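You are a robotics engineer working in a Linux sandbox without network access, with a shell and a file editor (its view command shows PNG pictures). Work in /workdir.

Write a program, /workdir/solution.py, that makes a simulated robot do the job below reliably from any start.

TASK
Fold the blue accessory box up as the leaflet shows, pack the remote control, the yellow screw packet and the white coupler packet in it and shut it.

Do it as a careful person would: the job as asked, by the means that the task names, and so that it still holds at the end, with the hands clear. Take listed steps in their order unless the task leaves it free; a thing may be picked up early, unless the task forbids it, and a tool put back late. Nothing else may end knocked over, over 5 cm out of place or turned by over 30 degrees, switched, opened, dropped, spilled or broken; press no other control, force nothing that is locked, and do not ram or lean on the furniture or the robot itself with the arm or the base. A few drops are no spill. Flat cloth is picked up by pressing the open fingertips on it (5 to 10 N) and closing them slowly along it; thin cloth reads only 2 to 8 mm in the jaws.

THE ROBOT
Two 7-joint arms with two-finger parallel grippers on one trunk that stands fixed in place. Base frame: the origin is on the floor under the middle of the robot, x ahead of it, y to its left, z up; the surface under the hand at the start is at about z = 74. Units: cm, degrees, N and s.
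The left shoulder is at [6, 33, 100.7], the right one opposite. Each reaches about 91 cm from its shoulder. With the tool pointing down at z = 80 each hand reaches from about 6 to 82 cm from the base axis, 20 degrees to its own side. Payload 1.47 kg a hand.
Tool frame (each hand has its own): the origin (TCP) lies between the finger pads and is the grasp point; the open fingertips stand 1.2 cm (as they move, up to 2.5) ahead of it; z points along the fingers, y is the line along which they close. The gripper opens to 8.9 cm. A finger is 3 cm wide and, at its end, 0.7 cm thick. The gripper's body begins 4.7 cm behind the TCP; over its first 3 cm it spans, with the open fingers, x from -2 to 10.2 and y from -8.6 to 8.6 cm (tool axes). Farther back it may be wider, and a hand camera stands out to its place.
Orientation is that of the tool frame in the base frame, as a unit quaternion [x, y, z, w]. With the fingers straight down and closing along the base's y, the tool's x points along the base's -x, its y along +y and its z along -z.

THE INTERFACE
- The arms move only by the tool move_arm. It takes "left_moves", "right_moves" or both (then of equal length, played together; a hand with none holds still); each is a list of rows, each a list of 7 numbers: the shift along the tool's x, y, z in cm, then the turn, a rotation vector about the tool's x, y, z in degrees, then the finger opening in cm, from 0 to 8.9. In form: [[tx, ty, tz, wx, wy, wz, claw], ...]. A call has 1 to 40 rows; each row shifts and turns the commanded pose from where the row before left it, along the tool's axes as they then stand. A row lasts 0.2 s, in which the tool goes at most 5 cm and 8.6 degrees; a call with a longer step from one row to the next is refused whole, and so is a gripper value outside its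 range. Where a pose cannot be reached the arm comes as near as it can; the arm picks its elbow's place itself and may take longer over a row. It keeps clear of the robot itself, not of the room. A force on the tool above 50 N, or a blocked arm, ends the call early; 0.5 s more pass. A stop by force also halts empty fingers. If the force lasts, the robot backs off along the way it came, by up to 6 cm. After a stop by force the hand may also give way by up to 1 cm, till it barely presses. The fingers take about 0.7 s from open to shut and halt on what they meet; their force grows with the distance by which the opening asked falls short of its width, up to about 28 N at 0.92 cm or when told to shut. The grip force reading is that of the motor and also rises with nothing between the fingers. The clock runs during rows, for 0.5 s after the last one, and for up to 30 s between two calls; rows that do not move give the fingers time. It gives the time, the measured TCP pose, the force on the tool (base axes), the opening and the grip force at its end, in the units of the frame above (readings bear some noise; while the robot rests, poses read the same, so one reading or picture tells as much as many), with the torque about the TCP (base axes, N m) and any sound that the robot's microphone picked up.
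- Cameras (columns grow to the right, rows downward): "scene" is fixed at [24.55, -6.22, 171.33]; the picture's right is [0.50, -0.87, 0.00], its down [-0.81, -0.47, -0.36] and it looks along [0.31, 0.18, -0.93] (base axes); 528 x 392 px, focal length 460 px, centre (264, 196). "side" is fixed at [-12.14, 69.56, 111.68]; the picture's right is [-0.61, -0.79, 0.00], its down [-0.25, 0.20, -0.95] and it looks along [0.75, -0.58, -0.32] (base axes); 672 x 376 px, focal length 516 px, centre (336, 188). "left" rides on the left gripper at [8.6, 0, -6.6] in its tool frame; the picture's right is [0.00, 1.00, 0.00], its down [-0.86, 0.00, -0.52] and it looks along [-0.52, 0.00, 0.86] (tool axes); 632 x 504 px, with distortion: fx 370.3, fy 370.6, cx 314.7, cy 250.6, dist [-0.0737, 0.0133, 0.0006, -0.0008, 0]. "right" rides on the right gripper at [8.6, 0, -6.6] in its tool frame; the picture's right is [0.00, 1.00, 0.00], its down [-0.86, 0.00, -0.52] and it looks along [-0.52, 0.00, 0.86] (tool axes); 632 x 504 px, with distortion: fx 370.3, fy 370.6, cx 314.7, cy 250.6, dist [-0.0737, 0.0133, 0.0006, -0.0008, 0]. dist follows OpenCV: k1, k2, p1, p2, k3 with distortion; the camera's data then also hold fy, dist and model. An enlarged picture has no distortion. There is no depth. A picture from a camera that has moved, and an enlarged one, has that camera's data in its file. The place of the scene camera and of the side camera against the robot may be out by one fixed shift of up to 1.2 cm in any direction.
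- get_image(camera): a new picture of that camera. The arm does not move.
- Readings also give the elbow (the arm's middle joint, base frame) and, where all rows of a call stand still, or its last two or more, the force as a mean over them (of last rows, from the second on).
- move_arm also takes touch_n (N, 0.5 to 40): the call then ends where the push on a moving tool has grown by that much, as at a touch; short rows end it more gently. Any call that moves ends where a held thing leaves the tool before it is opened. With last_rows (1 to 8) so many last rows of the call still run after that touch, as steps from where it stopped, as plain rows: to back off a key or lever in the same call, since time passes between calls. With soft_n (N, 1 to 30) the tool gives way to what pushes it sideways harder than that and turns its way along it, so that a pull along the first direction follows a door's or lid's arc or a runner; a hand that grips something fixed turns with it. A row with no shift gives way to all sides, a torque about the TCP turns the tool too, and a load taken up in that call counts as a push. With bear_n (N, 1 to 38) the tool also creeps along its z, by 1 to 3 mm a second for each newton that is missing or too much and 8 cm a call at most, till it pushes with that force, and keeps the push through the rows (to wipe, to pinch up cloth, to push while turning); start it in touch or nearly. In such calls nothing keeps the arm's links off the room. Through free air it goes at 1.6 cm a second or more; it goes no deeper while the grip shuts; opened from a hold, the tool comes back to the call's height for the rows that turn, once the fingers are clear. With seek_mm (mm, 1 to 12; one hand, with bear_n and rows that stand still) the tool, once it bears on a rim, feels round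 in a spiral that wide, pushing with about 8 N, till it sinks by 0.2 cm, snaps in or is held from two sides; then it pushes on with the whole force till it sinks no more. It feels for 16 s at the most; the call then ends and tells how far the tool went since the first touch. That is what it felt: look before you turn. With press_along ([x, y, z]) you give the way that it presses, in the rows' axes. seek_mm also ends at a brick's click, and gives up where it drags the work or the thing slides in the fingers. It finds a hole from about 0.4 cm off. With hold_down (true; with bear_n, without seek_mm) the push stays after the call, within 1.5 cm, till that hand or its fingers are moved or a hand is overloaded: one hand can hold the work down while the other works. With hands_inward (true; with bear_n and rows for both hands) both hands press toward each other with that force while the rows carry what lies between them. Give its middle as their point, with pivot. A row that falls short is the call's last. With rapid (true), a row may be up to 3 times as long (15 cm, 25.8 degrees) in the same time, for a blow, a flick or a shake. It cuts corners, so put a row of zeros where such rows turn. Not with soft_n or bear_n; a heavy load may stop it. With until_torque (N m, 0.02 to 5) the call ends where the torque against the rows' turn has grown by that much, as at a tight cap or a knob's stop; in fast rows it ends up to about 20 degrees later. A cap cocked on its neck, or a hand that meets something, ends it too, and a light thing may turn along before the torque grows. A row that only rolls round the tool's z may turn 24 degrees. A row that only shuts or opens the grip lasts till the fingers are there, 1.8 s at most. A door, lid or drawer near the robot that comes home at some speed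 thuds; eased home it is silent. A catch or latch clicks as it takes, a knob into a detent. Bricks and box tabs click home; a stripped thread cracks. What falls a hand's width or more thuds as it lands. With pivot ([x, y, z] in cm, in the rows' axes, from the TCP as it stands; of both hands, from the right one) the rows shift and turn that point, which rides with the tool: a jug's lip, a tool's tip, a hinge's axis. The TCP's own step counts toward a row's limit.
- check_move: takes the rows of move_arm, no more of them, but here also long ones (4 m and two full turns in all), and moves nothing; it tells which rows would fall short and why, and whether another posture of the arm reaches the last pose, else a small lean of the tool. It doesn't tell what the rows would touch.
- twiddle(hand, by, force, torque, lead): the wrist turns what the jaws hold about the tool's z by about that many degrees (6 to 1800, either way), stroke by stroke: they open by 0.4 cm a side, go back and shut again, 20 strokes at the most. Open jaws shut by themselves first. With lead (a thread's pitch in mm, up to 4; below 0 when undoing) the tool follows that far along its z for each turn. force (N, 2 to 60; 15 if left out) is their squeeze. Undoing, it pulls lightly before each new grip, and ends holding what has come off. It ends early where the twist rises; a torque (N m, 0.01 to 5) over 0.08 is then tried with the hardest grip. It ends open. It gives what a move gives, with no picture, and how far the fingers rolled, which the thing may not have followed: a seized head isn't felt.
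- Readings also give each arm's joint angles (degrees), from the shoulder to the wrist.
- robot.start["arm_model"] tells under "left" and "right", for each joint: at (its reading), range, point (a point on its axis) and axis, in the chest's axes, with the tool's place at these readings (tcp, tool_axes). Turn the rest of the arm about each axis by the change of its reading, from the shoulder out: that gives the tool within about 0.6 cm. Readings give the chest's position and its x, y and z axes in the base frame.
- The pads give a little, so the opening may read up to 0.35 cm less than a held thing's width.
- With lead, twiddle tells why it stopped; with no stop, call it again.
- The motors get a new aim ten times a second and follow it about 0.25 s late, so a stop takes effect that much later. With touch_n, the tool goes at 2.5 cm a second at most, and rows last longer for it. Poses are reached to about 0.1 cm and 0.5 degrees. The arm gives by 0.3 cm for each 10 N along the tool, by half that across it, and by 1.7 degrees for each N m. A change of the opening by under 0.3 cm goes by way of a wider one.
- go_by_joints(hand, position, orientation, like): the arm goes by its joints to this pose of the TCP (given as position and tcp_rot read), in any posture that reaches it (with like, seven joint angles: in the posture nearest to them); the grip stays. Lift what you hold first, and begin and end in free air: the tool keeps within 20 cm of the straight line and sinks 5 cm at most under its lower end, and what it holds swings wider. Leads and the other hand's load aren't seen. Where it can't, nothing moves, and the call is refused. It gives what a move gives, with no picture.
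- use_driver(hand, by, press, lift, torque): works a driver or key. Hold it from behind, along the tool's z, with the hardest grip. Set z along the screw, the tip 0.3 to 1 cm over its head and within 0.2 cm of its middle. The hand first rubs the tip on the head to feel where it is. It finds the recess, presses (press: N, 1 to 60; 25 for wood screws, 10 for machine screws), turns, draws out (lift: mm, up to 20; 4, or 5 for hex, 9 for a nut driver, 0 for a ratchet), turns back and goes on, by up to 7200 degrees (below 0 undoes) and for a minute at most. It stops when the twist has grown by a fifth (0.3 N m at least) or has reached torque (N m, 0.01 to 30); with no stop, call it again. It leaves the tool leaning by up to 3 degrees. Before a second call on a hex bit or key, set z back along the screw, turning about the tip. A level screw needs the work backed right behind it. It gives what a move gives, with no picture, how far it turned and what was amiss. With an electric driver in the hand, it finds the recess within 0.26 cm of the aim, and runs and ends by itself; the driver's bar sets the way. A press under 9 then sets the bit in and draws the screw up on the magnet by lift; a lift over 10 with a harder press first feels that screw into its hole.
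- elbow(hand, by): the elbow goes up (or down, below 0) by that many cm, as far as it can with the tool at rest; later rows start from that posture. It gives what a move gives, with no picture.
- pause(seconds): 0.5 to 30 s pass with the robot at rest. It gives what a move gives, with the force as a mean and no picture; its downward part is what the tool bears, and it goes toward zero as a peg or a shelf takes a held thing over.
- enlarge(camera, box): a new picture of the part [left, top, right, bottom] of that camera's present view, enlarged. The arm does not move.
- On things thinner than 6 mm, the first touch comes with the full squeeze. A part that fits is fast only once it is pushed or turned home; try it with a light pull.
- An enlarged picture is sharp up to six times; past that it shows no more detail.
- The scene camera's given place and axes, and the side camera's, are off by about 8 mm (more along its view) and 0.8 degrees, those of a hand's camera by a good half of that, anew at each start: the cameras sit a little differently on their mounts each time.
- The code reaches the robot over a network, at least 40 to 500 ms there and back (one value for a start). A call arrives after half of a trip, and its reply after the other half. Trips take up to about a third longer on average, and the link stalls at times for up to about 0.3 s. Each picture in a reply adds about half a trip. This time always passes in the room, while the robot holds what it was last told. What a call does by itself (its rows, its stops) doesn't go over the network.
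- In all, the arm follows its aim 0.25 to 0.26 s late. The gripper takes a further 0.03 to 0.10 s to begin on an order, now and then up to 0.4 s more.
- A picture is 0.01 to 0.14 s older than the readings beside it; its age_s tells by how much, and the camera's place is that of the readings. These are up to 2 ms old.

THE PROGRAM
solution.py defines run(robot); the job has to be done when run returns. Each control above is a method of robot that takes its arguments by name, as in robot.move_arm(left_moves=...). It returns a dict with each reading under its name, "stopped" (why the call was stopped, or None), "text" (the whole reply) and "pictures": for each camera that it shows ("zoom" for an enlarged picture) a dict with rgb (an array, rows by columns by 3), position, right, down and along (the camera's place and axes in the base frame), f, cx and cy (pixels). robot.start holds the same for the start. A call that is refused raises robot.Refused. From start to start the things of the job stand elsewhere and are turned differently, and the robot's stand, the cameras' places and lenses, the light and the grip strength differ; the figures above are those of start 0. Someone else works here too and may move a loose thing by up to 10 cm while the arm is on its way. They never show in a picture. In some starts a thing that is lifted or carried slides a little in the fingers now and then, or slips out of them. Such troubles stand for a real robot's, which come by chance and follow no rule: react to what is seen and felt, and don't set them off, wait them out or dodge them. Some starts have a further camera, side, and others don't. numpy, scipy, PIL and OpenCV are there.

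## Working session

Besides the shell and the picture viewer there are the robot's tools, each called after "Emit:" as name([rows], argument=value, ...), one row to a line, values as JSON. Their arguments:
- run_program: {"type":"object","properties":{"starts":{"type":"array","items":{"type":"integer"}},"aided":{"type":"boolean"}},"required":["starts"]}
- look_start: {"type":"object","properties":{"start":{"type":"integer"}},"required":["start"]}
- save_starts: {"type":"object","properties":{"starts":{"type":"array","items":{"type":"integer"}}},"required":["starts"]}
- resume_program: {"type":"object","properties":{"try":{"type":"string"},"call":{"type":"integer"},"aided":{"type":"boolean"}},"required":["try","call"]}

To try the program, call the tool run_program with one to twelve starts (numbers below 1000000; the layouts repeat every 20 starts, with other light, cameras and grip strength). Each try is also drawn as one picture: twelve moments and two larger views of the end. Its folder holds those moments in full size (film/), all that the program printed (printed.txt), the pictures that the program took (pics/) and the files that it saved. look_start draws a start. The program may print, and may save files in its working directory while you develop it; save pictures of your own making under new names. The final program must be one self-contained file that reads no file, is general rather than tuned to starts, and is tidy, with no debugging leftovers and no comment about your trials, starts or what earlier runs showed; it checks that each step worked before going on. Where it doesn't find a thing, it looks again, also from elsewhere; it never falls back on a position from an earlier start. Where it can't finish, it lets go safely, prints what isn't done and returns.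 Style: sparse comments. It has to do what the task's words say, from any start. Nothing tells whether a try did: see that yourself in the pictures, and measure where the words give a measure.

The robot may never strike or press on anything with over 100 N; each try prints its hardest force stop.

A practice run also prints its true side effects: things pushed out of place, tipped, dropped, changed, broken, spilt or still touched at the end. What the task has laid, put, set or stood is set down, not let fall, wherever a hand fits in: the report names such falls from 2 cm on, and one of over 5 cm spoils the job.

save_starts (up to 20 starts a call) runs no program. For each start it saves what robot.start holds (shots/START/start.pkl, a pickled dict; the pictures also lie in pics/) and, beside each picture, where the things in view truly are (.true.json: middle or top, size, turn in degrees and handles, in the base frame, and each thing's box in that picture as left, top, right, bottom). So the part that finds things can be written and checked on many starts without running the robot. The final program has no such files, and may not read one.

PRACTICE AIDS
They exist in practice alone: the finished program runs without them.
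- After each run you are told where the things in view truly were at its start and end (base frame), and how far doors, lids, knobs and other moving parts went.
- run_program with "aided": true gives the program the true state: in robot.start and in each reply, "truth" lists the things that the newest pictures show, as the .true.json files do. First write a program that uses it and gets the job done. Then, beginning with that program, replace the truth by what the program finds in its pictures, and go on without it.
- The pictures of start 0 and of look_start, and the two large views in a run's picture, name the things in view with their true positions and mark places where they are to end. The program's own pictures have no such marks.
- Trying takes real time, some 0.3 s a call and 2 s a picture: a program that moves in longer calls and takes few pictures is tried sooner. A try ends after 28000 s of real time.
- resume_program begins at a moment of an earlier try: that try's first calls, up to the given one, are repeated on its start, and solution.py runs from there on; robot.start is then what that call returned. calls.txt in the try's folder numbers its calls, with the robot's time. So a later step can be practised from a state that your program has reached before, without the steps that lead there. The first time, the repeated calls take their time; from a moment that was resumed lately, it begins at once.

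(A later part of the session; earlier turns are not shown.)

View /workdir/pics/mont_scene.png

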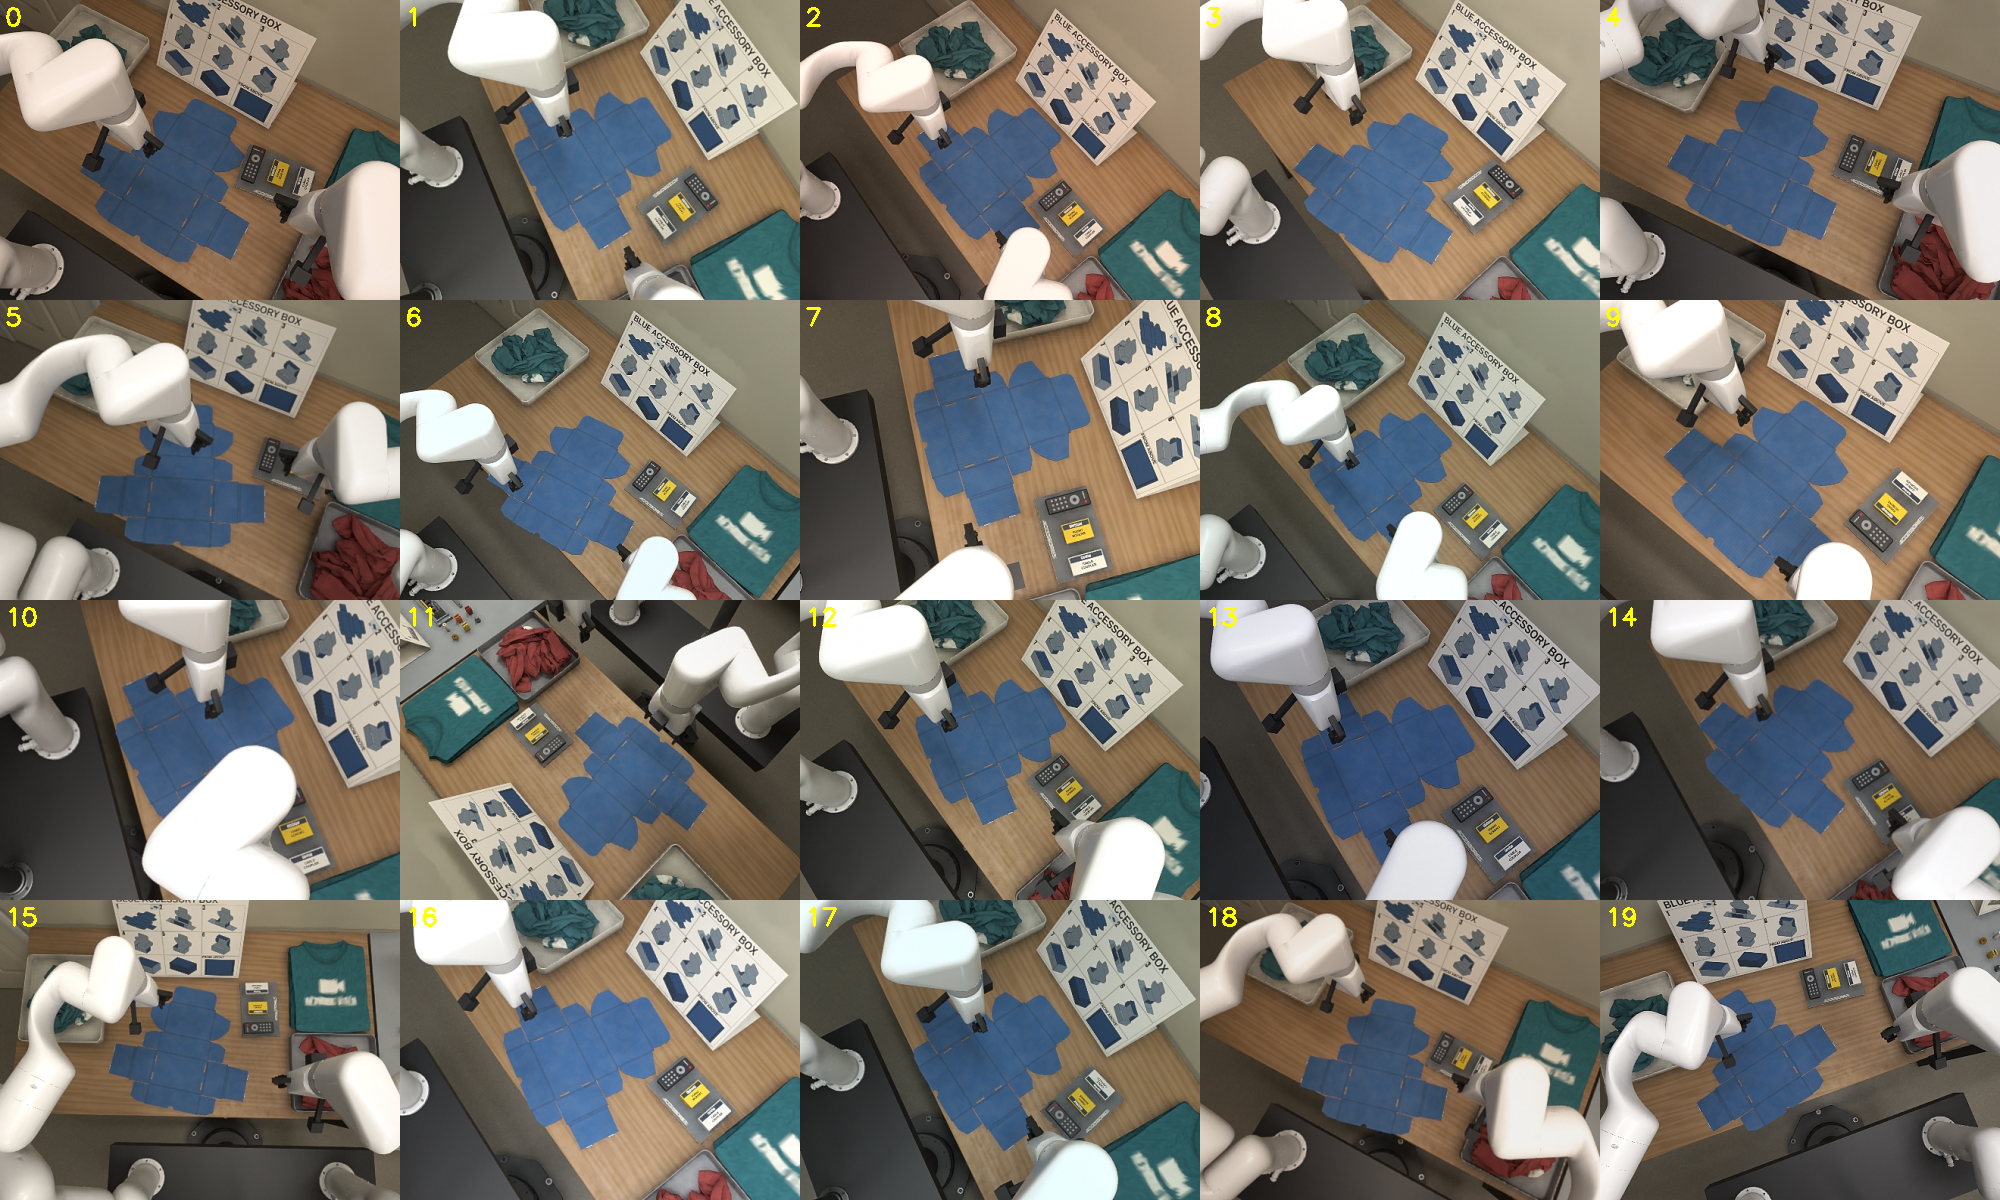

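View /workdir/pics/mont_left.png

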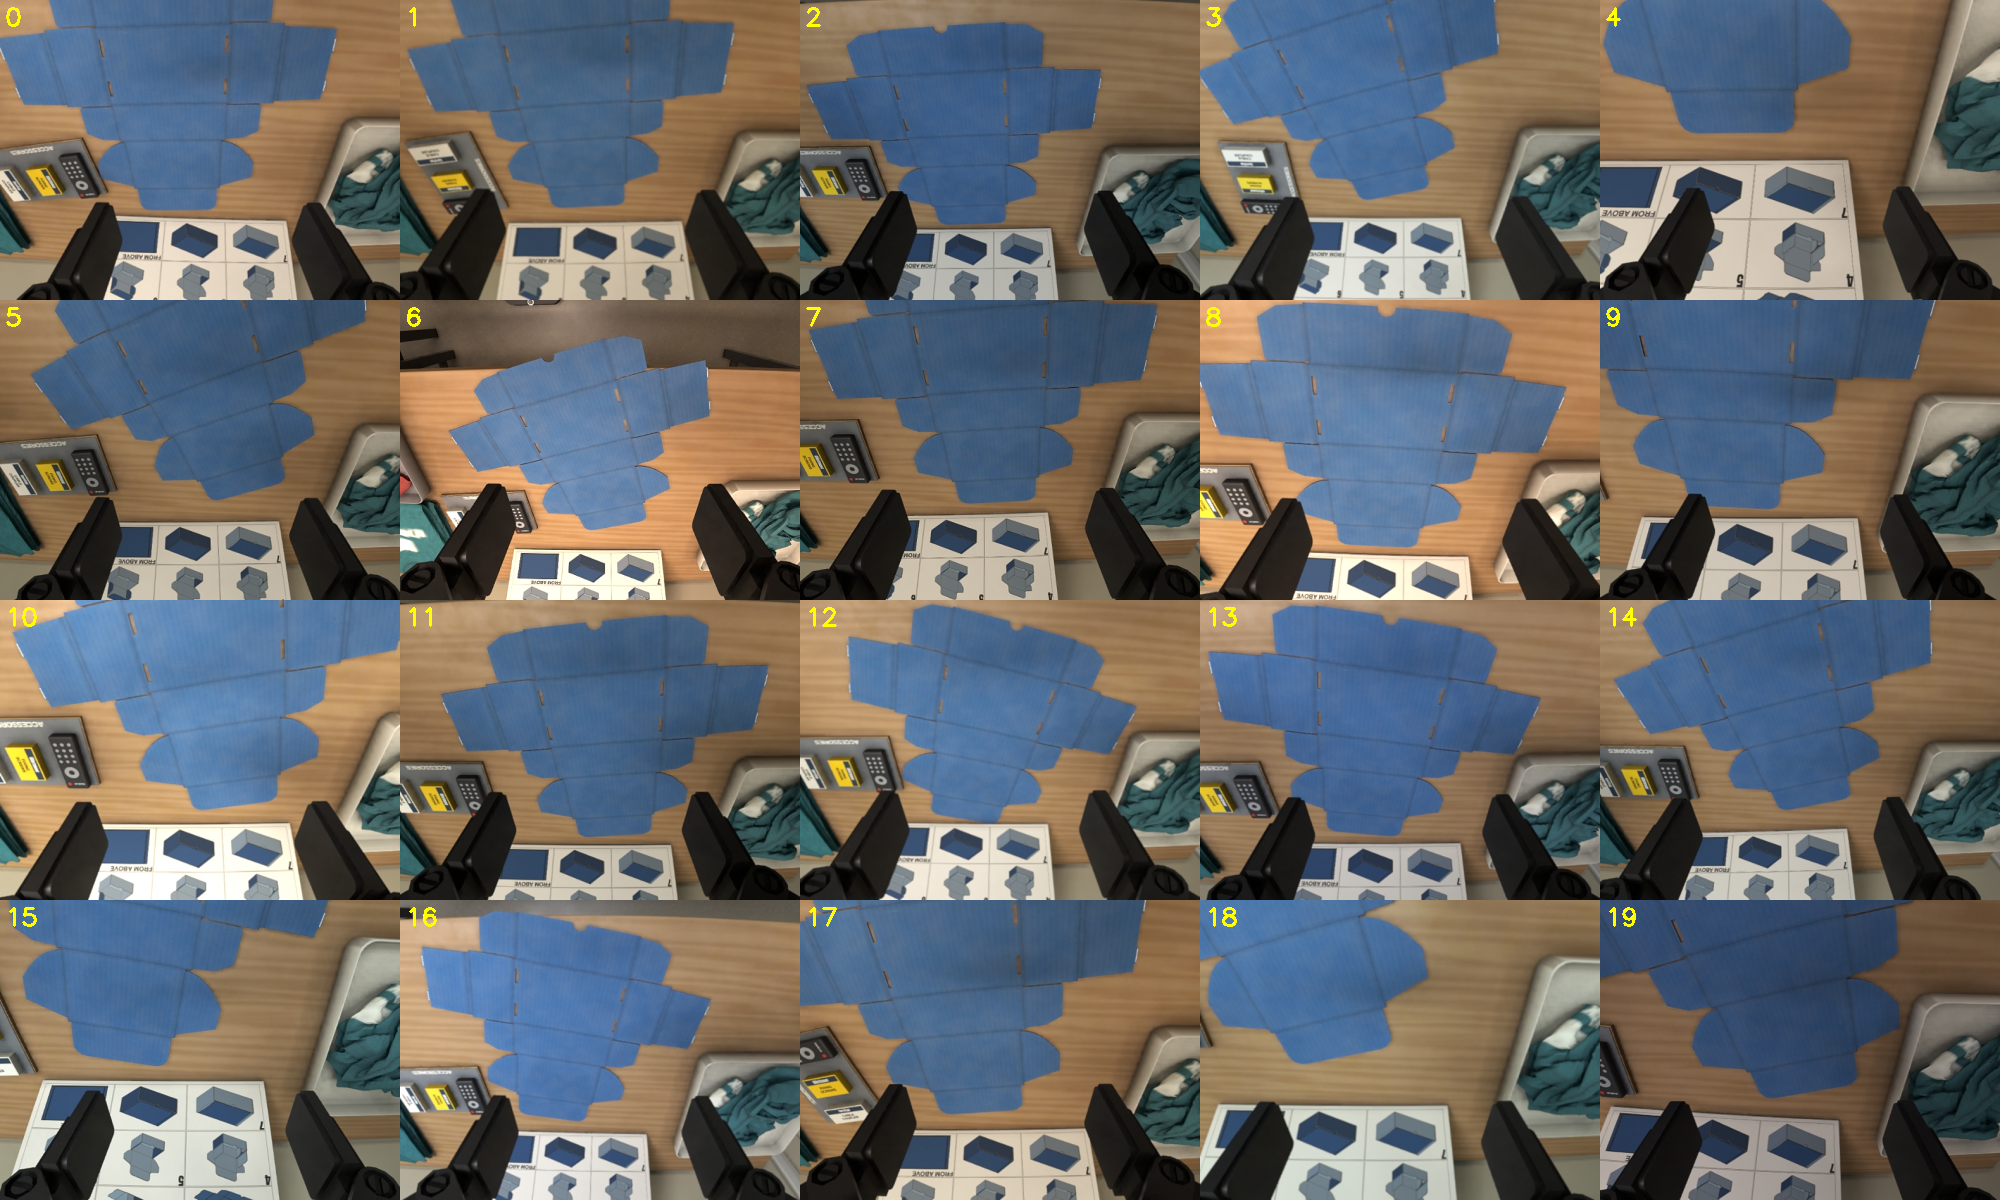

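```bash
cd /workdir; cat > solution.py <<'E'
import numpy as np
def run(robot):
    print(robot.start.keys())
    robot.enlarge(camera='side', box=[125,65,365,230])
    robot.enlarge(camera='side', box=[130,85,250,165])
    robot.enlarge(camera='side', box=[220,80,340,160])
    robot.enlarge(camera='side', box=[145,130,265,225])
    robot.enlarge(camera='side', box=[235,120,355,210])
    robot.enlarge(camera='side', box=[310,0,460,100])
    r=robot.move_arm(left_moves=[[0,0,0,0,0,0,0]]*5)
    print(r['text']); print(r.keys()); print(r.get('truth'))
    robot.enlarge(camera='side', box=[310,0,460,100])
E
```

```text
(no output)
```

Emit:
run_program(starts=[0], aided=true)

```text
start 0: the program ran to its end; ended at 4 s after 8 calls; force stops 0; side effects: none; picture: runs/002_start0/film.png
truly, at the start (base frame, cm): blue accessory box middle [38.7, 15.6, 74.1], turned -89.0 degrees; remote control middle [59.8, -2.4, 75.8], turned -82.0 degrees; blue accessory box inside top [39.1, 15.6, 74.3], turned -89.0 degrees; yellow screw packet middle [60.9, -9.7, 75.8], turned -82.0 degrees; white coupler packet middle [62.0, -17.1, 75.8], turned -82.0 degrees; blue accessory box left outer wall middle [38.4, 29.1, 74.1], turned to 0.0 degrees (shut 90.0, open 0.0); blue accessory box back wall middle [48.5, 15.8, 74.1], turned to -0.0 degrees (shut 90.0, open 0.0); blue accessory box left back ear middle [48.1, 28.1, 74.1], turned to 0.0 degrees (shut 90.0, open 0.0); blue accessory box left wall top middle [38.3, 33.1, 74.1], turned to 0.0 degrees (shut 90.0, open 0.0); blue accessory box front wall middle [28.9, 15.4, 74.1], turned to 0.0 degrees (shut 90.0, open 0.0); blue accessory box left front ear middle [28.7, 27.7, 74.1], turned to -0.0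 degrees (shut 90.0, open 0.0); blue accessory box left inner wall middle [38.2, 37.0, 74.1], turned to 0.0 degrees (shut 90.0, open 0.0); blue accessory box lid middle [58.1, 16.0, 74.1], turned to -0.0 degrees (shut 90.0, open 0.0); blue accessory box right inner wall middle [39.1, -5.8, 74.1], turned to 0.0 degrees (shut 90.0, open 0.0); blue accessory box left lid wing middle [57.9, 27.5, 74.1], turned to 0.0 degrees (shut 90.0, open 0.0); red t-shirt middle [37.0, -37.0, 77.3]
truly, at the end (base frame, cm): blue accessory box middle [38.7, 15.6, 74.1], turned -89.0 degrees; remote control middle [59.8, -2.4, 75.8], turned -82.0 degrees; blue accessory box inside top [39.1, 15.6, 74.3], turned -89.0 degrees; yellow screw packet middle [60.9, -9.7, 75.8], turned -82.0 degrees; white coupler packet middle [62.0, -17.1, 75.8], turned -82.0 degrees; blue accessory box left outer wall middle [38.4, 29.1, 74.1], turned to 0.0 degrees (shut 90.0, open 0.0); blue accessory box back wall middle [48.5, 15.8, 74.1], turned to -0.0 degrees (shut 90.0, open 0.0); blue accessory box left back ear middle [48.1, 28.1, 74.1], turned to 0.0 degrees (shut 90.0, open 0.0); blue accessory box left wall top middle [38.3, 33.1, 74.1], turned to 0.0 degrees (shut 90.0, open 0.0); blue accessory box front wall middle [28.9, 15.4, 74.1], turned to 0.0 degrees (shut 90.0, open 0.0); blue accessory box left front ear middle [28.7, 27.7, 74.1], turned to -0.0 degrees (shut 90.0, open 0.0); blue accessory box left inner wall middle [38.2, 37.0, 74.1], turned to 0.0 degrees (shut 90.0, open 0.0); blue accessory box lid middle [58.1, 16.0, 74.1], turned to -0.0 degrees (shut 90.0, open 0.0); blue accessory box right inner wall middle [39.1, -5.8, 74.1], turned to 0.0 degrees (shut 90.0, open 0.0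); blue accessory box left lid wing middle [57.9, 27.5, 74.1], turned to 0.0 degrees (shut 90.0, open 0.0); red t-shirt middle [37.0, -37.0, 77.3]
truly, parts that move: blue accessory box left outer wall turns from 90 (shut) to 0 (open) degrees: 0 at the start, 0 to 0 on the way, 0 at the end; blue accessory box back wall turns from 90 (shut) to 0 (open) degrees: -0 at the start, -0 to -0 on the way, -0 at the end; blue accessory box left back ear turns from 90 (shut) to 0 (open) degrees: 0 at the start, 0 to 0 on the way, 0 at the end; blue accessory box left wall top turns from 90 (shut) to 0 (open) degrees: 0 at the start, 0 to 0 on the way, 0 at the end; blue accessory box front wall turns from 90 (shut) to 0 (open) degrees: 0 at the start, 0 to 0 on the way, 0 at the end; blue accessory box left front ear turns from 90 (shut) to 0 (open) degrees: -0 at the start, -0 to -0 on the way, -0 at the end; blue accessory box left inner wall turns from 90 (shut) to 0 (open) degrees: 0 at the start, 0 to 0 on the way, 0 at the end; blue accessory box lid turns from 90 (shut) to 0 (open) degrees: -0 at the start, -0 to -0 on the way, -0 at the end
yaw': -89.0}, {'name': 'yellow screw packet', 'centre': [60.9, -9.7, 75.8], 'size': [4.6, 7.0, 1.6], 'yaw': -82.0, 'tilt': 0, 'foot_top_z': [75.0, 76.6]}, {'name': 'white coupler packet', 'centre': [62.0, -17.1, 75.8], 'size': [4.2, 8.4, 1.7], 'yaw': -82.0, 'tilt': 0, 'foot_top_z': [75.0, 76.7]}, {'name': 'blue accessory box left outer wall', 'centre': [38.4, 29.1, 74.1], 'moves': 'turns', 'axis': [1.0, 0.02, 0.0], 'pivot': [38.5, 25.5, 74.1], 'now': 0.0, 'shut_open': [90.0, 0.0]}, {'name': 'blue accessory box back wall', 'centre': [48.5, 15.8, 74.1], 'moves': 'turns', 'axis': [0.02, -1.0, 0.0], 'pivot': [44.8, 15.7, 74.1], 'now':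 -0.0, 'shut_open': [90.0, 0.0]}, {'name': 'blue accessory box left back ear', 'centre': [48.1, 28.1, 74.1], 'handles': [[47.6, 30.3, 74.1]], 'moves': 'turns', 'axis': [1.0, 0.02, 0.0], 'pivot': [48.3, 25.3, 74.1], 'now': 0.0, 'shut_open': [90.0, 0.0]}, {'name': 'blue accessory box left wall top', 'centre': [38.3, 33.1, 74.1], 'moves': 'turns', 'axis': [1.0, 0.02, 0.0], 'pivot': [38.3, 32.7, 74.1], 'now': 0.0, 'shut_open': [90.0, 0.0]}, {'name': 'blue accessory box front wall', 'centre': [28.9, 15.4, 74.1], 'moves': 'turns', 'axis': [-0.02, 1.0, 0.0], 'pivot': [32.5, 15.5, 74.1], 'now': 0.0, 'shut_open': [90.0, 0.0]}, {'name': 'blue accessory box left front ear', 'centre': [28.7, 27.7, 74.1], 'handles': [[29.1, 29.9, 74.1]], 'moves': 'turns', 'axis': [1.0, 0.02, 0.0], 'pivot': [28.6, 24.9, 74.1], 'now': -0.0, 'shut_open': [90.0, 0.0]}, {'name': 'blue accessory box left inner wall', 'centre': [38.2, 37.0, 74.1], 'handles': [[38.2, 39.9, 74.1]], 'moves': 'turns', 'axis': [1.0, 0.02, 0.0], 'pivot': [38.3, 33.4, 74.1], 'now': 0.0, 'shut_open': [90.0, 0.0]}, {'name': 'blue accessory box lid', 'centre': [58.1, 16.0, 74.1], 'moves': 'turns', 'axis': [0.02, -1.0, 0.0], 'pivot': [52.1, 15.9, 74.1], 'now': -0.0, 'shut_open': [90.0, 0.0]}, {'name': 'blue accessory box right inner wall', 'centre': [39.1, -5.8, 74.1], 'handles': [[39.2, -8.6, 74.1]], 'moves': 'turns', 'axis': [-1.0, -0.02, 0.0], 'pivot': [39.0, -2.2, 74.1], 'now': 0.0, 'shut_open': [90.0, 0.0]}, {'name': 'blue accessory box left lid wing', 'centre': [57.9, 27.5, 74.1], 'handles': [[59.0, 30.3, 74.1]], 'moves': 'turns', 'axis': [1.0, 0.02, 0.0], 'pivot': [57.8, 24.7, 74.1], 'now': 0.0, 'shut_open': [90.0, 0.0]}, {'name': 'red t-shirt', 'centre': [37.0, -37.0, 77.3], 'corners': [[29.9, -45.4, 76.9], [47.4, -45.8, 77.0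], [50.9, -29.6, 75.3], [26.6, -26.0, 76.0]], 'top_z': 83.3}]
```

```bash
cd /workdir; ls -R runs/002_start0; cat runs/002_start0/calls.txt; head -c 1500 runs/002_start0/printed.txt; python3 -c "
import cv2,glob
for f in sorted(glob.glob('runs/002_start0/pics/*.png')): print(f,cv2.imread(f).shape)"
```

```text
runs/002_start0:
calls.txt
film
film.png
pics
printed.txt
solution.py

runs/002_start0/film:
00_0s.png
01_0s.png
02_0s.png
03_0s.png
04_0s.png
05_0s.png
06_4s.png
07_4s.png
08_4s.png
09_4s.png
10_4s.png
11_4s.png

runs/002_start0/pics:
000_left.json
000_left.png
000_right.json
000_right.png
000_scene.json
000_scene.png
000_side.json
000_side.png
001_zoom.json
001_zoom.png
002_zoom.json
002_zoom.png
003_zoom.json
003_zoom.png
004_zoom.json
004_zoom.png
005_zoom.json
005_zoom.png
006_zoom.json
006_zoom.png
008_zoom.json
008_zoom.png
1 0.1 s enlarge
2 0.3 s enlarge
3 0.5 s enlarge
4 0.7 s enlarge
5 0.9 s enlarge
6 1.1 s enlarge
7 3.4 s move_arm
8 3.7 s enlarge
dict_keys(['stopped', 'text', 't', 'left_position', 'left_tcp_rot', 'left_ft_force', 'left_moment', 'left_finger_gap', 'left_finger_force', 'left_joint angles', 'left_elbow', 'right_position', 'right_tcp_rot', 'right_ft_force', 'right_moment', 'right_finger_gap', 'right_finger_force', 'right_joint angles', 'right_elbow', 'chest position', 'chest axes', 'truth', 'pictures', 'arm_model'])
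t: 3.4
left_position: [41.13, 21.21, 104.49]
left_tcp_rot: [0.0, 1.0, 0.0, 0.0]
left_ft_force: [-0.2, 1.1, -0.7]
left_mean force: [0.08, 0.12, -0.07]
left_moment: [0.01, 0.02, 0.01]
left_finger_gap: 0.03
left_finger_force: 23.2
left_joint angles: [70.8, -30.1, -41.4, 124.3, -19.7, 79.9, -142.9]
left_elbow: [5.47, 44.98, 127.77]
right_position: [42.64, -17.99, 106.94]
right_tcp_rot: [0.0, 1.0, 0.0, 0.0]
right_ft_force: [-0.7, -0.6, -0.1]
right_mean force: [-0.06, 0.03, 0.09]
right_moment: [0.03, -0.01, 0.0]
right_finger_gap: 8.87
right_finger_force: 0.1
right_joint angles: [65.6, -20.7, -35.9, 116.4, -12.2, 80.8, -146.6]
right_elbow: [6.2, -39.96, 129.63]
left joints allow a turn about the tool's z of: [80.0, -340.0]
chest position: [-0.0, -0.0, 100.7]
chest axes: [[1.0, 0.0, 0.0], [0.0, 1.0, 0.0], [0.0, 0.0, 1.0]]
dict_keys(['stopped', 'text', 't', 'left_position', 'left_tcp_rot', 'left_ft_force', 'left_mean force', 'left_moment', 'left_finger_gap', 'left_finger_force', 'left_joint angles', 'left_elbow', 'right_position', 'right_tcp_rot', 'right_ft_force', 'right_mean force', 'right_moment', 'runs/002_start0/pics/000_left.png (504, 632, 3)
runs/002_start0/pics/000_right.png (504, 632, 3)
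runs/002_start0/pics/000_scene.png (392, 528, 3)
runs/002_start0/pics/000_side.png (376, 672, 3)
runs/002_start0/pics/001_zoom.png (376, 672, 3)
runs/002_start0/pics/002_zoom.png (376, 672, 3)
runs/002_start0/pics/003_zoom.png (376, 672, 3)
runs/002_start0/pics/004_zoom.png (376, 672, 3)
runs/002_start0/pics/005_zoom.png (376, 672, 3)
runs/002_start0/pics/006_zoom.png (376, 672, 3)
runs/002_start0/pics/008_zoom.png (376, 672, 3)
```

```bash
cd /workdir; mkdir -p tools; cat > tools/mont.py <<'E'
import cv2,numpy as np,sys
# usage: mont.py out cols width files...
out,cols,w=sys.argv[1],int(sys.argv[2]),int(sys.argv[3])
ims=[]
for f in sys.argv[4:]:
    i=cv2.imread(f); h=int(i.shape[0]*w/i.shape[1]); i=cv2.resize(i,(w,h),interpolation=cv2.INTER_AREA if w<i.shape[1] else cv2.INTER_CUBIC)
    cv2.putText(i,f.split('/')[-1][:-4],(3,14),0,0.5,(0,255,255),1); ims.append(i)
H=max(i.shape[0] for i in ims)
ims=[np.pad(i,((0,H-i.shape[0]),(0,0),(0,0))) for i in ims]
while len(ims)%cols: ims.append(np.zeros_like(ims[0]))
cv2.imwrite(out,np.vstack([np.hstack(ims[r:r+cols]) for r in range(0,len(ims),cols)]))
E
python3 tools/mont.py pics/m.png 2 900 runs/002_start0/pics/00[2-8]_zoom.png
```

```text
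(no output)
```

View /workdir/pics/m.png

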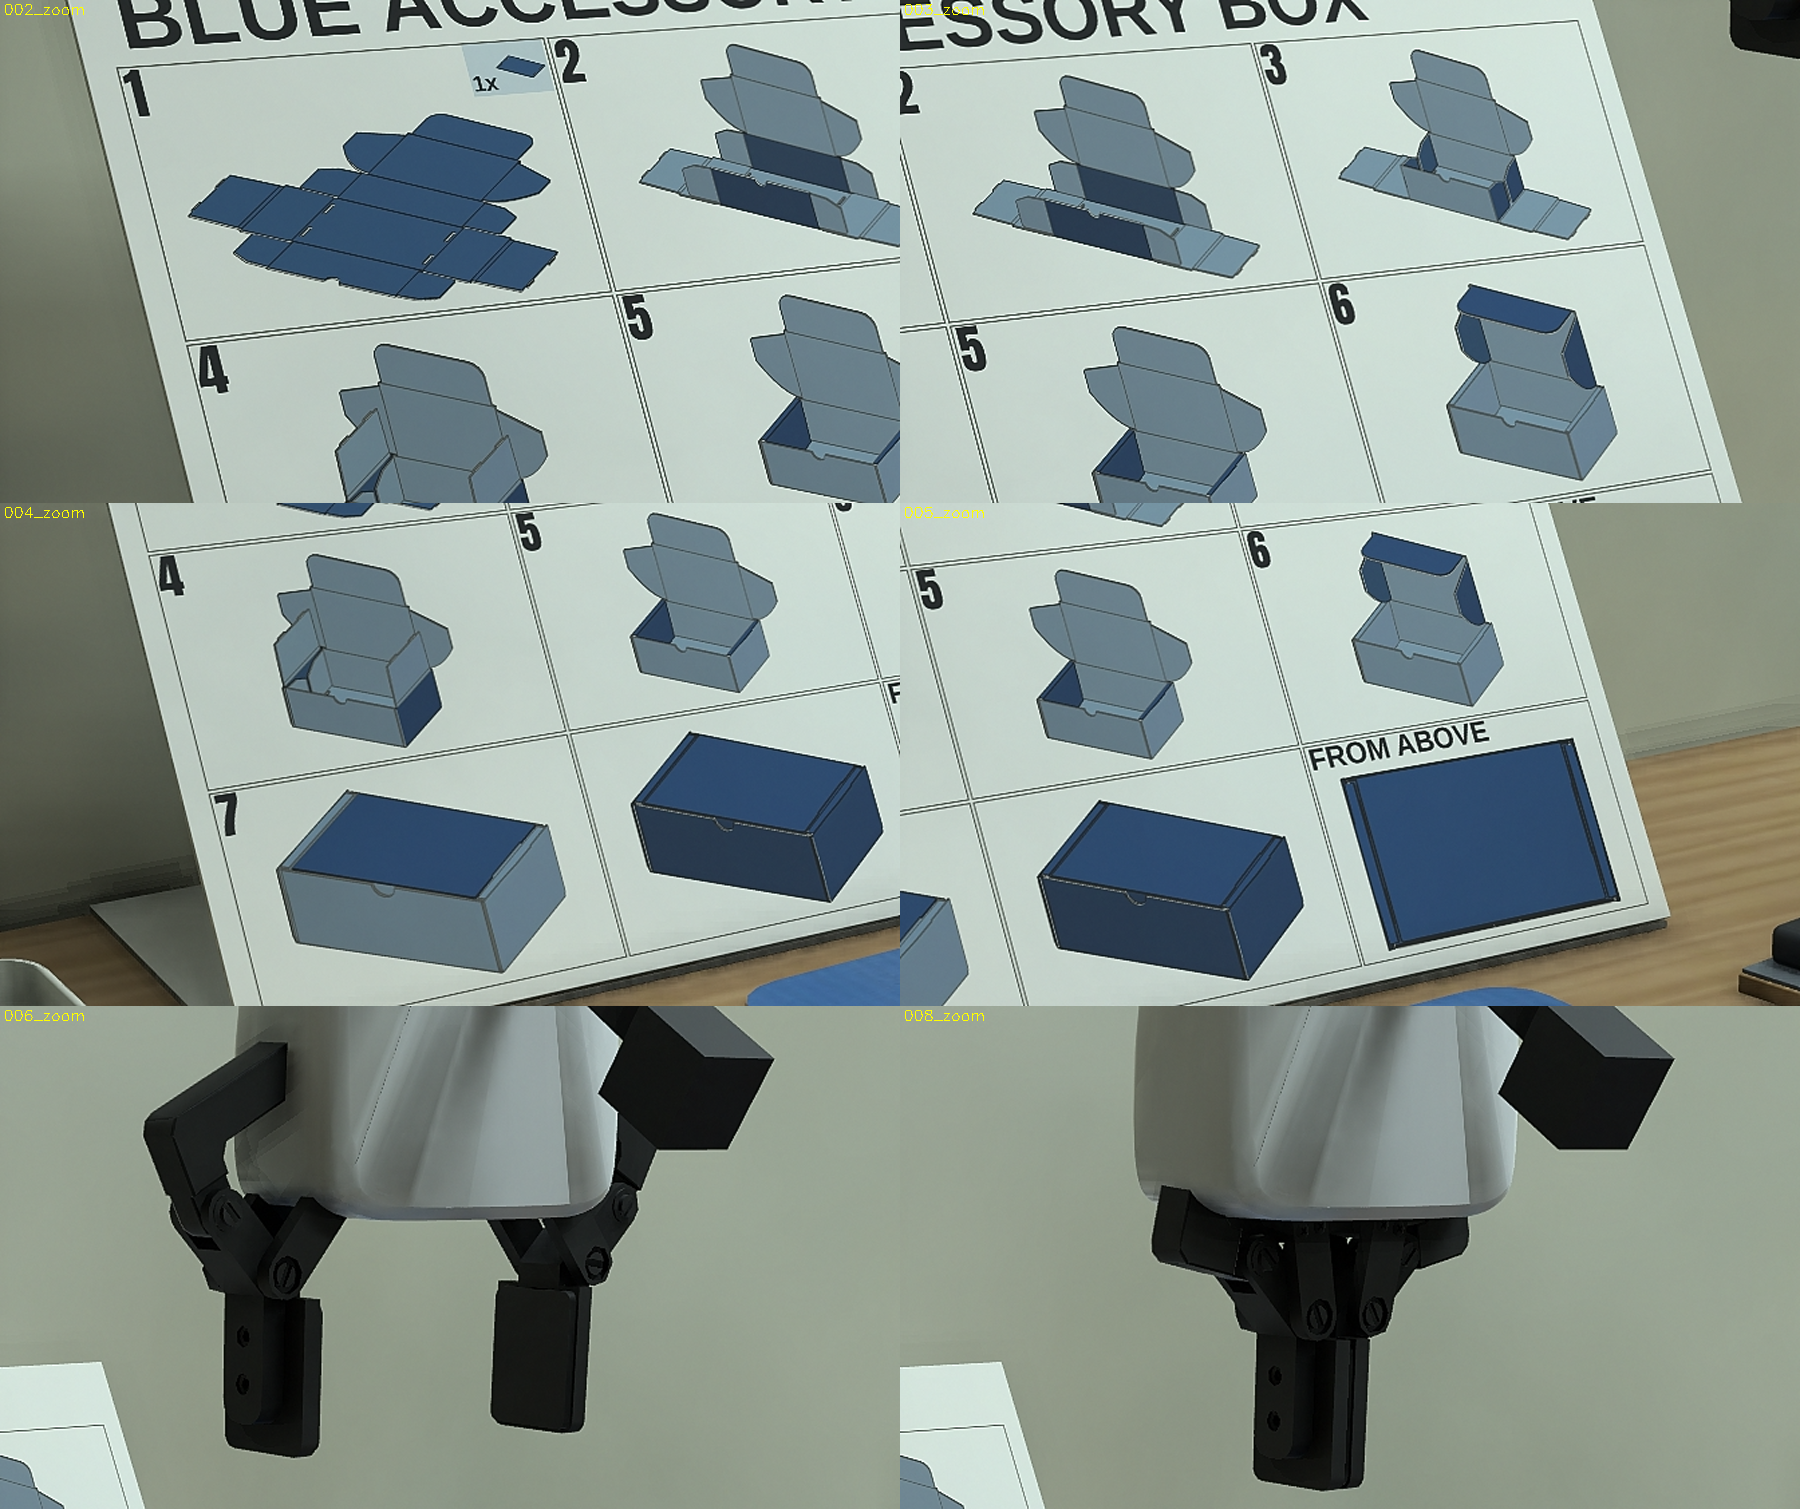

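```bash
cd /workdir; cat > /tmp/geo.py <<'E'
import json,glob,numpy as np,collections
A=collections.defaultdict(list)
for s in range(20):
    T={}
    for f in glob.glob(f'shots/{s}/pics/*.true.json'):
        for t in json.load(open(f))['things']: T[t['name']]=t
    b=T['blue accessory box']; c=np.array(b['centre'][:2])
    l=T.get('blue accessory box left inner wall'); r=T.get('blue accessory box right inner wall')
    a=np.radians(b['yaw']+90)
    if l and r:
        d=np.array(l['centre'])-r['centre']; a=np.arctan2(-d[0],d[1])
    R=np.array([[np.cos(a),np.sin(a)],[-np.sin(a),np.cos(a)]])
    for n,t in T.items():
        if n.startswith('blue accessory box '):
            for k in('centre','pivot','top'):
                if k in t: A[n[19:],k].append(R@(np.array(t[k][:2])-c))
            if 'handles' in t: A[n[19:],'handle'].append(R@(np.array(t['handles'][0][:2])-c))
    print(s,[ (n,t.get('centre')) for n,t in T.items() if 'leaflet' in n or 'table' in n or 'basket' in n])
for k,v in A.items(): print(k,len(v),np.mean(v,0).round(2),np.std(v,0).round(2))
E
python3 /tmp/geo.py | grep -v '\[\]'
cat > lib.py <<'E'
import numpy as np, cv2, pickle
from scipy.spatial.transform import Rotation as Rot
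np.set_printoptions(precision=2, suppress=True, linewidth=200)
def rot(axis, deg):
    a=np.asarray(axis,float); return Rot.from_rotvec(a/np.linalg.norm(a)*np.radians(deg)).as_matrix()
X,Y,Z=np.eye(3)
DOWN=np.diag([-1.,1,-1])
class Bot:
    def __init__(s,robot):
        s.r=robot; s.last=robot.start; s.p={}; s.R={}; s.g={}
        for h in('left','right'):
            s.sync(h); s.g[h]=float(np.clip(s.last[h+'_finger_gap'],0,8.9))
            if s.g[h]<0.1: s.g[h]=0
        s.o=np.zeros(3); s.B=np.eye(3); s.n=0
    def sync(s,h):
        s.p[h]=np.array(s.last[h+'_position'],float); s.R[h]=Rot.from_quat(s.last[h+'_tcp_rot']).as_matrix()
    def frame(s,o,yaw): s.o=np.array(o,float); s.B=rot(Z,yaw)
    def pose(s,h): return s.B.T@(s.p[h]-s.o), s.B.T@s.R[h]
    def meas(s,h): return s.B.T@(np.array(s.last[h+'_position'])-s.o), s.B.T@Rot.from_quat(s.last[h+'_tcp_rot']).as_matrix()
    def force(s,h): return s.B.T@np.array(s.last.get(h+'_mean force',s.last[h+'_ft_force']))
    def go(s,left=None,right=None,v=3.0,w=8.0,hold=0,**kw):
        W={h:(x if isinstance(x,list) else [x]) for h,x in(('left',left),('right',right)) if x is not None}
        n=max(len(x) for x in W.values()); rows={h:[] for h in W}
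        for i in range(n):
            T={}; k=1
            for h,x in W.items():
                t=x[min(i,len(x)-1)]
                p=s.p[h] if t[0] is None else s.o+s.B@np.array(t[0],float)
                R=s.R[h] if len(t)<2 or t[1] is None else s.B@t[1]
                g=s.g[h] if len(t)<3 or t[2] is None else t[2]
                rv=Rot.from_matrix(s.R[h].T@R).as_rotvec(degrees=True)
                T[h]=(p,rv,g); k=max(k,int(np.ceil(np.linalg.norm(p-s.p[h])/v-1e-6)),int(np.ceil(np.linalg.norm(rv)/w-1e-6)))
            for h,(p,rv,g) in T.items():
                d=(p-s.p[h])/k; g0=s.g[h]
                for j in range(k):
                    rows[h].append([*map(float,s.R[h].T@d),*map(float,rv/k),float(g0+(g-g0)*(j+1)/k)])
                    s.R[h]=s.R[h]@Rot.from_rotvec(rv/k,degrees=True).as_matrix()
                s.p[h]=p; s.g[h]=g
        for h in W: rows[h]+=[[0,0,0,0,0,0,float(s.g[h])]]*hold
        N=len(next(iter(rows.values())))
        for a in range(0,N,40):
            s.last=s.r.move_arm(**{h+'_moves':r[a:a+40] for h,r in rows.items()},**kw); s.n+=1
            extra=[l for l in s.last['text'].split('\n') if not l.startswith(('t:','left_','right_','chest','left joints','right joints'))]
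            if extra: print('   >>',s.n,extra)
            if s.last['stopped']:
                for h in W: s.sync(h)
                break
        return s.last
    def show(s,tag=''):
        o=f'{tag} n={s.n} t={s.last["t"]}'
        for h in('left','right'):
            p,R=s.meas(h); pc,Rc=s.pose(h)
            o+=f' | {h[0]} p{p} e{p-pc} a{np.degrees(Rot.from_matrix(Rc.T@R).magnitude()):.1f} F{s.force(h).round(1)} g{s.last[h+"_finger_gap"]}'
        print(o)
    def pic(s,cam,box=None):
        s.n+=1
        r=s.r.get_image(camera=cam) if box is None else s.r.enlarge(camera=cam,box=[int(x) for x in box])
        s.tr=r.get('truth'); return r['pictures'][cam if box is None else 'zoom']
def boxframe(tr):
    T={t['name']:t for t in tr}; b=T['blue accessory box']; return [*b['centre'][:2],74.0], b['yaw']+90
def angles(tr):
    if not tr: return None
    o=[]
    for t in tr:
        if 'now' in t: o.append(''.join(w[0] for w in t['name'][19:].split())+'=%.0f'%t['now'])
        elif t['name']=='blue accessory box': o.append(f"box{t['centre']} {t['yaw']} tilt{t['tilt']}")
    return ' '.join(o)
def project(c,P):
    d=np.asarray(P,float)-c['position']; z=d@c['along']; x=d@c['right']/z; y=d@c['down']/z
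    if 'dist' in c:
        k1,k2,p1,p2,k3=c['dist']; r=x*x+y*y; q=1+r*(k1+r*(k2+r*k3))
        x,y=x*q+2*p1*x*y+p2*(r+2*x*x),y*q+p1*(r+2*y*y)+2*p2*x*y
    return np.stack([c['cx']+c['f']*x,c['cy']+c.get('fy',c['f'])*y],-1)
E
cat > solution.py <<'E'
import sys; sys.path.insert(0,'/workdir')
from lib import *
def run(robot):
    b=Bot(robot); b.frame(*boxframe(robot.start['truth']))
    r=b.go(left=([0,0,33],DOWN,8.9),right=([0,-45,33],DOWN))
    print(r.keys(), r['pictures'].keys()); b.show()
    b.pic('left'); print(angles(b.tr))
    R=rot(Y,31)@DOWN
    for u,v in [(-3,0),(-3,12),(18,0),(18,8)]:
        cam=np.array([u,v,30.]); 
        b.go(left=(cam-R@np.array([8.6,0,-6.6]),R)); b.show()
        b.pic('left')
        b.pic('left',[158,126,474,378])
        b.pic('left',[158,0,474,252])
E
```

```text
1 [('grey washing basket', [43.0, -37.6, 76.0])]
3 [('grey washing basket', [38.0, -32.6, 76.0])]
4 [('box leaflet', [82.3, 10.3, 87.3])]
6 [('grey washing basket', [53.0, -27.6, 76.0])]
12 [('grey washing basket', [43.0, -37.6, 76.0])]
14 [('grey washing basket', [48.0, -47.6, 76.0])]
15 [('box leaflet', [88.0, 22.0, 87.3])]
16 [('grey washing basket', [48.0, -42.6, 76.0])]
('inside', 'top') 20 [0.39 0.02] [0.04 0.04]
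('left outer wall', 'centre') 20 [-1.00e-02  1.35e+01] [0.09 0.04]
('left outer wall', 'pivot') 20 [-0.01  9.83] [0.06 0.04]
('back wall', 'centre') 19 [9.81 0.01] [0.03 0.06]
('back wall', 'pivot') 19 [ 6.13 -0.  ] [0.04 0.05]
('left back ear', 'centre') 18 [ 9.66 12.28] [0.08 0.06]
('left back ear', 'pivot') 18 [9.87 9.5 ] [0.07 0.05]
('left back ear', 'handle') 18 [ 9.27 14.46] [0.1  0.06]
('left wall top', 'centre') 16 [-0.03 17.49] [0.1  0.04]
('left wall top', 'pivot') 16 [-0.02 17.14] [0.1  0.04]
('front wall', 'centre') 17 [-9.78  0.  ] [0.04 0.05]
('front wall', 'pivot') 17 [-6.15  0.  ] [0.04 0.04]
('left front ear', 'centre') 14 [-9.69 12.26] [0.08 0.05]
('left front ear', 'pivot') 14 [-9.88  9.49] [0.07 0.06]
('left front ear', 'handle') 14 [-9.29 14.43] [0.08 0.06]
('left inner wall', 'centre') 11 [1.000e-02 2.142e+01] [0.08 0.05]
('left inner wall', 'pivot') 11 [1.00e-02 1.78e+01] [0.08 0.04]
('left inner wall', 'handle') 11 [2.000e-02 2.425e+01] [0.11 0.04]
('lid', 'centre') 11 [19.45  0.  ] [0.04 0.1 ]
('lid', 'pivot') 11 [1.345e+01 1.000e-02] [0.05 0.1 ]
('right inner wall', 'centre') 12 [ 1.000e-02 -2.139e+01] [0.05 0.03]
('right inner wall', 'pivot') 12 [ -0.  -17.8] [0.05 0.02]
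('right inner wall', 'handle') 12 [  0.   -24.23] [0.06 0.05]
('left lid wing', 'centre') 10 [19.45 11.47] [0.1  0.13]
('left lid wing', 'pivot') 10 [19.29  8.7 ] [0.06 0.13]
('left lid wing', 'handle') 10 [20.62 14.29] [0.1  0.13]
('right wall top', 'centre') 11 [  0.02 -17.48] [0.06 0.04]
('right wall top', 'pivot') 11 [ 1.000e-02 -1.712e+01] [0.06 0.05]
('right front ear', 'centre') 10 [ -9.66 -12.28] [0.05 0.06]
('right front ear', 'pivot') 10 [-9.87 -9.5 ] [0.04 0.05]
('right front ear', 'handle') 10 [ -9.25 -14.45] [0.05 0.05]
('tuck flap', 'centre') 4 [ 2.872e+01 -2.000e-02] [0.04 0.19]
('tuck flap', 'pivot') 4 [25.41 -0.  ] [0.02 0.14]
('tuck flap', 'handle') 4 [ 3.124e+01 -1.000e-02] [0.05 0.21]
('right lid wing', 'centre') 5 [ 19.45 -11.43] [0.03 0.15]
('right lid wing', 'pivot') 5 [19.27 -8.68] [0.03 0.11]
('right lid wing', 'handle') 5 [ 20.65 -14.29] [0.06 0.16]
('right back ear', 'centre') 10 [  9.67 -12.24] [0.06 0.05]
('right back ear', 'pivot') 10 [ 9.91 -9.45] [0.04 0.07]
('right back ear', 'handle') 10 [  9.29 -14.42] [0.06 0.05]
('right outer wall', 'centre') 11 [ 1.000e-02 -1.349e+01] [0.07 0.05]
('right outer wall', 'pivot') 11 [ 0.   -9.82] [0.05 0.05]
```

Emit:
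run_program(starts=[4], aided=true)

```text
start 4: the program ran to its end; ended at 11 s after 18 calls; force stops 0; side effects: none; picture: runs/003_start4/film.png
truly, at the start (base frame, cm): blue accessory box middle [35.6, 15.0, 74.1], turned -90.0 degrees; remote control middle [56.0, -8.4, 75.8], turned -90.0 degrees; blue accessory box inside top [36.0, 15.0, 74.3], turned -90.0 degrees; yellow screw packet middle [56.0, -15.8, 75.8], turned -90.0 degrees; white coupler packet middle [56.0, -23.3, 75.8], turned -90.0 degrees; blue accessory box left lid wing middle [55.1, 26.4, 74.1], turned to 0.0 degrees (shut 90.0, open 0.0); blue accessory box tuck flap middle [64.3, 14.9, 74.1], turned to -0.0 degrees (shut 90.0, open 0.0); blue accessory box lid middle [55.1, 14.9, 74.1], turned to -0.0 degrees (shut 90.0, open 0.0); blue accessory box left back ear middle [45.4, 27.2, 74.1], turned to 0.0 degrees (shut 90.0, open 0.0); box leaflet middle [82.3, 10.3, 87.3], turned -90.0 degrees; blue accessory box back wall middle [45.4, 15.0, 74.1], turned to -0.0 degrees (shut 90.0, open 0.0); blue accessory box right lid wing middle [55.0, 3.5, 74.1], turned to 0.0 degrees (shut 90.0, open 0.0); blue accessory box left outer wall middle [35.7, 28.5, 74.1], turned to 0.0 degrees (shut 90.0, open 0.0); blue accessory box right back ear middle [45.2, 2.7, 74.1], turned to 0.0 degrees (shut 90.0, open 0.0); blue accessory box left wall top middle [35.7, 32.5, 74.1], turned to 0.0 degrees (shut 90.0, open 0.0); red t-shirt middle [37.0, -42.0, 77.3]
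truly, at the end (base frame, cm): blue accessory box middle [35.6, 15.0, 74.1], turned -90.0 degrees; remote control middle [56.0, -8.4, 75.8], turned -90.0 degrees; blue accessory box inside top [36.0, 15.0, 74.3], turned -90.0 degrees; yellow screw packet middle [56.0, -15.8, 75.8], turned -90.0 degrees; white coupler packet middle [56.0, -23.3, 75.8], turned -90.0 degrees; blue accessory box left lid wing middle [55.1, 26.4, 74.1], turned to 0.0 degrees (shut 90.0, open 0.0); blue accessory box lid middle [55.1, 14.9, 74.1], turned to -0.0 degrees (shut 90.0, open 0.0); blue accessory box tuck flap middle [64.3, 14.9, 74.1], turned to -0.0 degrees (shut 90.0, open 0.0); blue accessory box left back ear middle [45.4, 27.2, 74.1], turned to 0.0 degrees (shut 90.0, open 0.0); blue accessory box back wall middle [45.4, 15.0, 74.1], turned to -0.0 degrees (shut 90.0, open 0.0); blue accessory box right lid wing middle [55.0, 3.5, 74.1], turned to 0.0 degrees (shut 90.0, open 0.0); box leaflet middle [82.3, 10.3, 87.3], turned -90.0 degrees; blue accessory box left outer wall middle [35.7, 28.5, 74.1], turned to 0.0 degrees (shut 90.0, open 0.0); blue accessory box right back ear middle [45.2, 2.7, 74.1], turned to 0.0 degrees (shut 90.0, open 0.0); blue accessory box left wall top middle [35.7, 32.5, 74.1], turned to 0.0 degrees (shut 90.0, open 0.0); red t-shirt middle [37.0, -42.0, 77.3]
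truly, parts that move: blue accessory box left lid wing turns from 90 (shut) to 0 (open) degrees: 0 at the start, 0 to 0 on the way, 0 at the end; blue accessory box tuck flap turns from 90 (shut) to 0 (open) degrees: -0 at the start, -0 to -0 on the way, -0 at the end; blue accessory box lid turns from 90 (shut) to 0 (open) degrees: -0 at the start, -0 to -0 on the way, -0 at the end; blue accessory box left back ear turns from 90 (shut) to 0 (open) degrees: 0 at the start, 0 to 0 on the way, 0 at the end; blue accessory box back wall turns from 90 (shut) to 0 (open) degrees: -0 at the start, -0 to -0 on the way, -0 at the end; blue accessory box right lid wing turns from 90 (shut) to 0 (open) degrees: 0 at the start, 0 to 0 on the way, 0 at the end; blue accessory box left outer wall turns from 90 (shut) to 0 (open) degrees: 0 at the start, 0 to 0 on the way, 0 at the end; blue accessory box right back ear turns from 90 (shut) to 0 (open) degrees: 0 at the start, 0 to 0 on the way, 0 at the end
dict_keys(['stopped', 'text', 't', 'left_position', 'left_tcp_rot', 'left_ft_force', 'left_moment', 'left_finger_gap', 'left_finger_force', 'left_joint angles', 'left_elbow', 'right_position', 'right_tcp_rot', 'right_ft_force', 'right_moment', 'right_finger_gap', 'right_finger_force', 'right_joint angles', 'right_elbow', "left joints allow a turn about the tool's z of", "right joints allow a turn about the tool's z of", 'chest position', 'chest axes', 'truth', 'pictures']) dict_keys([])
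 n=1 t=2.6 | l p[ 0.03 -0.06 32.96] e[ 0.03 -0.06 -0.04] a0.3 F[0.4 0.4 0.2] g8.86 | r p[  0.   -44.95  33.  ] e[0.   0.05 0.  ] a0.2 F[0.7 0.  0.2] g8.88
box[35.6, 15.0, 74.1] -90.0 tilt0 fw=0 bw=-0 row=0 low=0 rbe=0 rfe=-0 lbe=0 lfe=-0 rwt=0
 n=3 t=4.3 | l p[ 1.   -0.07 19.82] e[ 0.03 -0.07 -0.09] a0.2 F[0.3 0.1 0.2] g8.86 | r p[ -0.01 -44.95  33.01] e[-0.01  0.05  0.01] a0.1 F[-0.5  0.6  0.2] g8.88
 n=7 t=6.1 | l p[ 1.01 12.08 19.9 ] e[ 0.04  0.08 -0.01] a0.1 F[-0.1  0.6 -0.8] g8.86 | r p[  0.01 -44.94  33.01] e[0.01 0.06 0.01] a0.0 F[ 0.2 -1.  -0.5] g8.88
 n=11 t=9.0 | l p[22.01 -0.05 19.85] e[ 0.04 -0.05 -0.06] a0.1 F[-0.7  0.8 -0.1] g8.86 | r p[  0.01 -44.96  33.01] e[0.01 0.04 0.01] a0.0 F[0.3 0.  0.3] g8.88
 n=15 t=10.5 | l p[21.97  7.97 19.88] e[-0.   -0.03 -0.03] a0.2 F[-0.4 -1.   0.6] g8.86 | r p[  0.01 -44.96  33.01] e[0.01 0.04 0.01] a0.0 F[ 0.4  0.1 -0.3] g8.88
```

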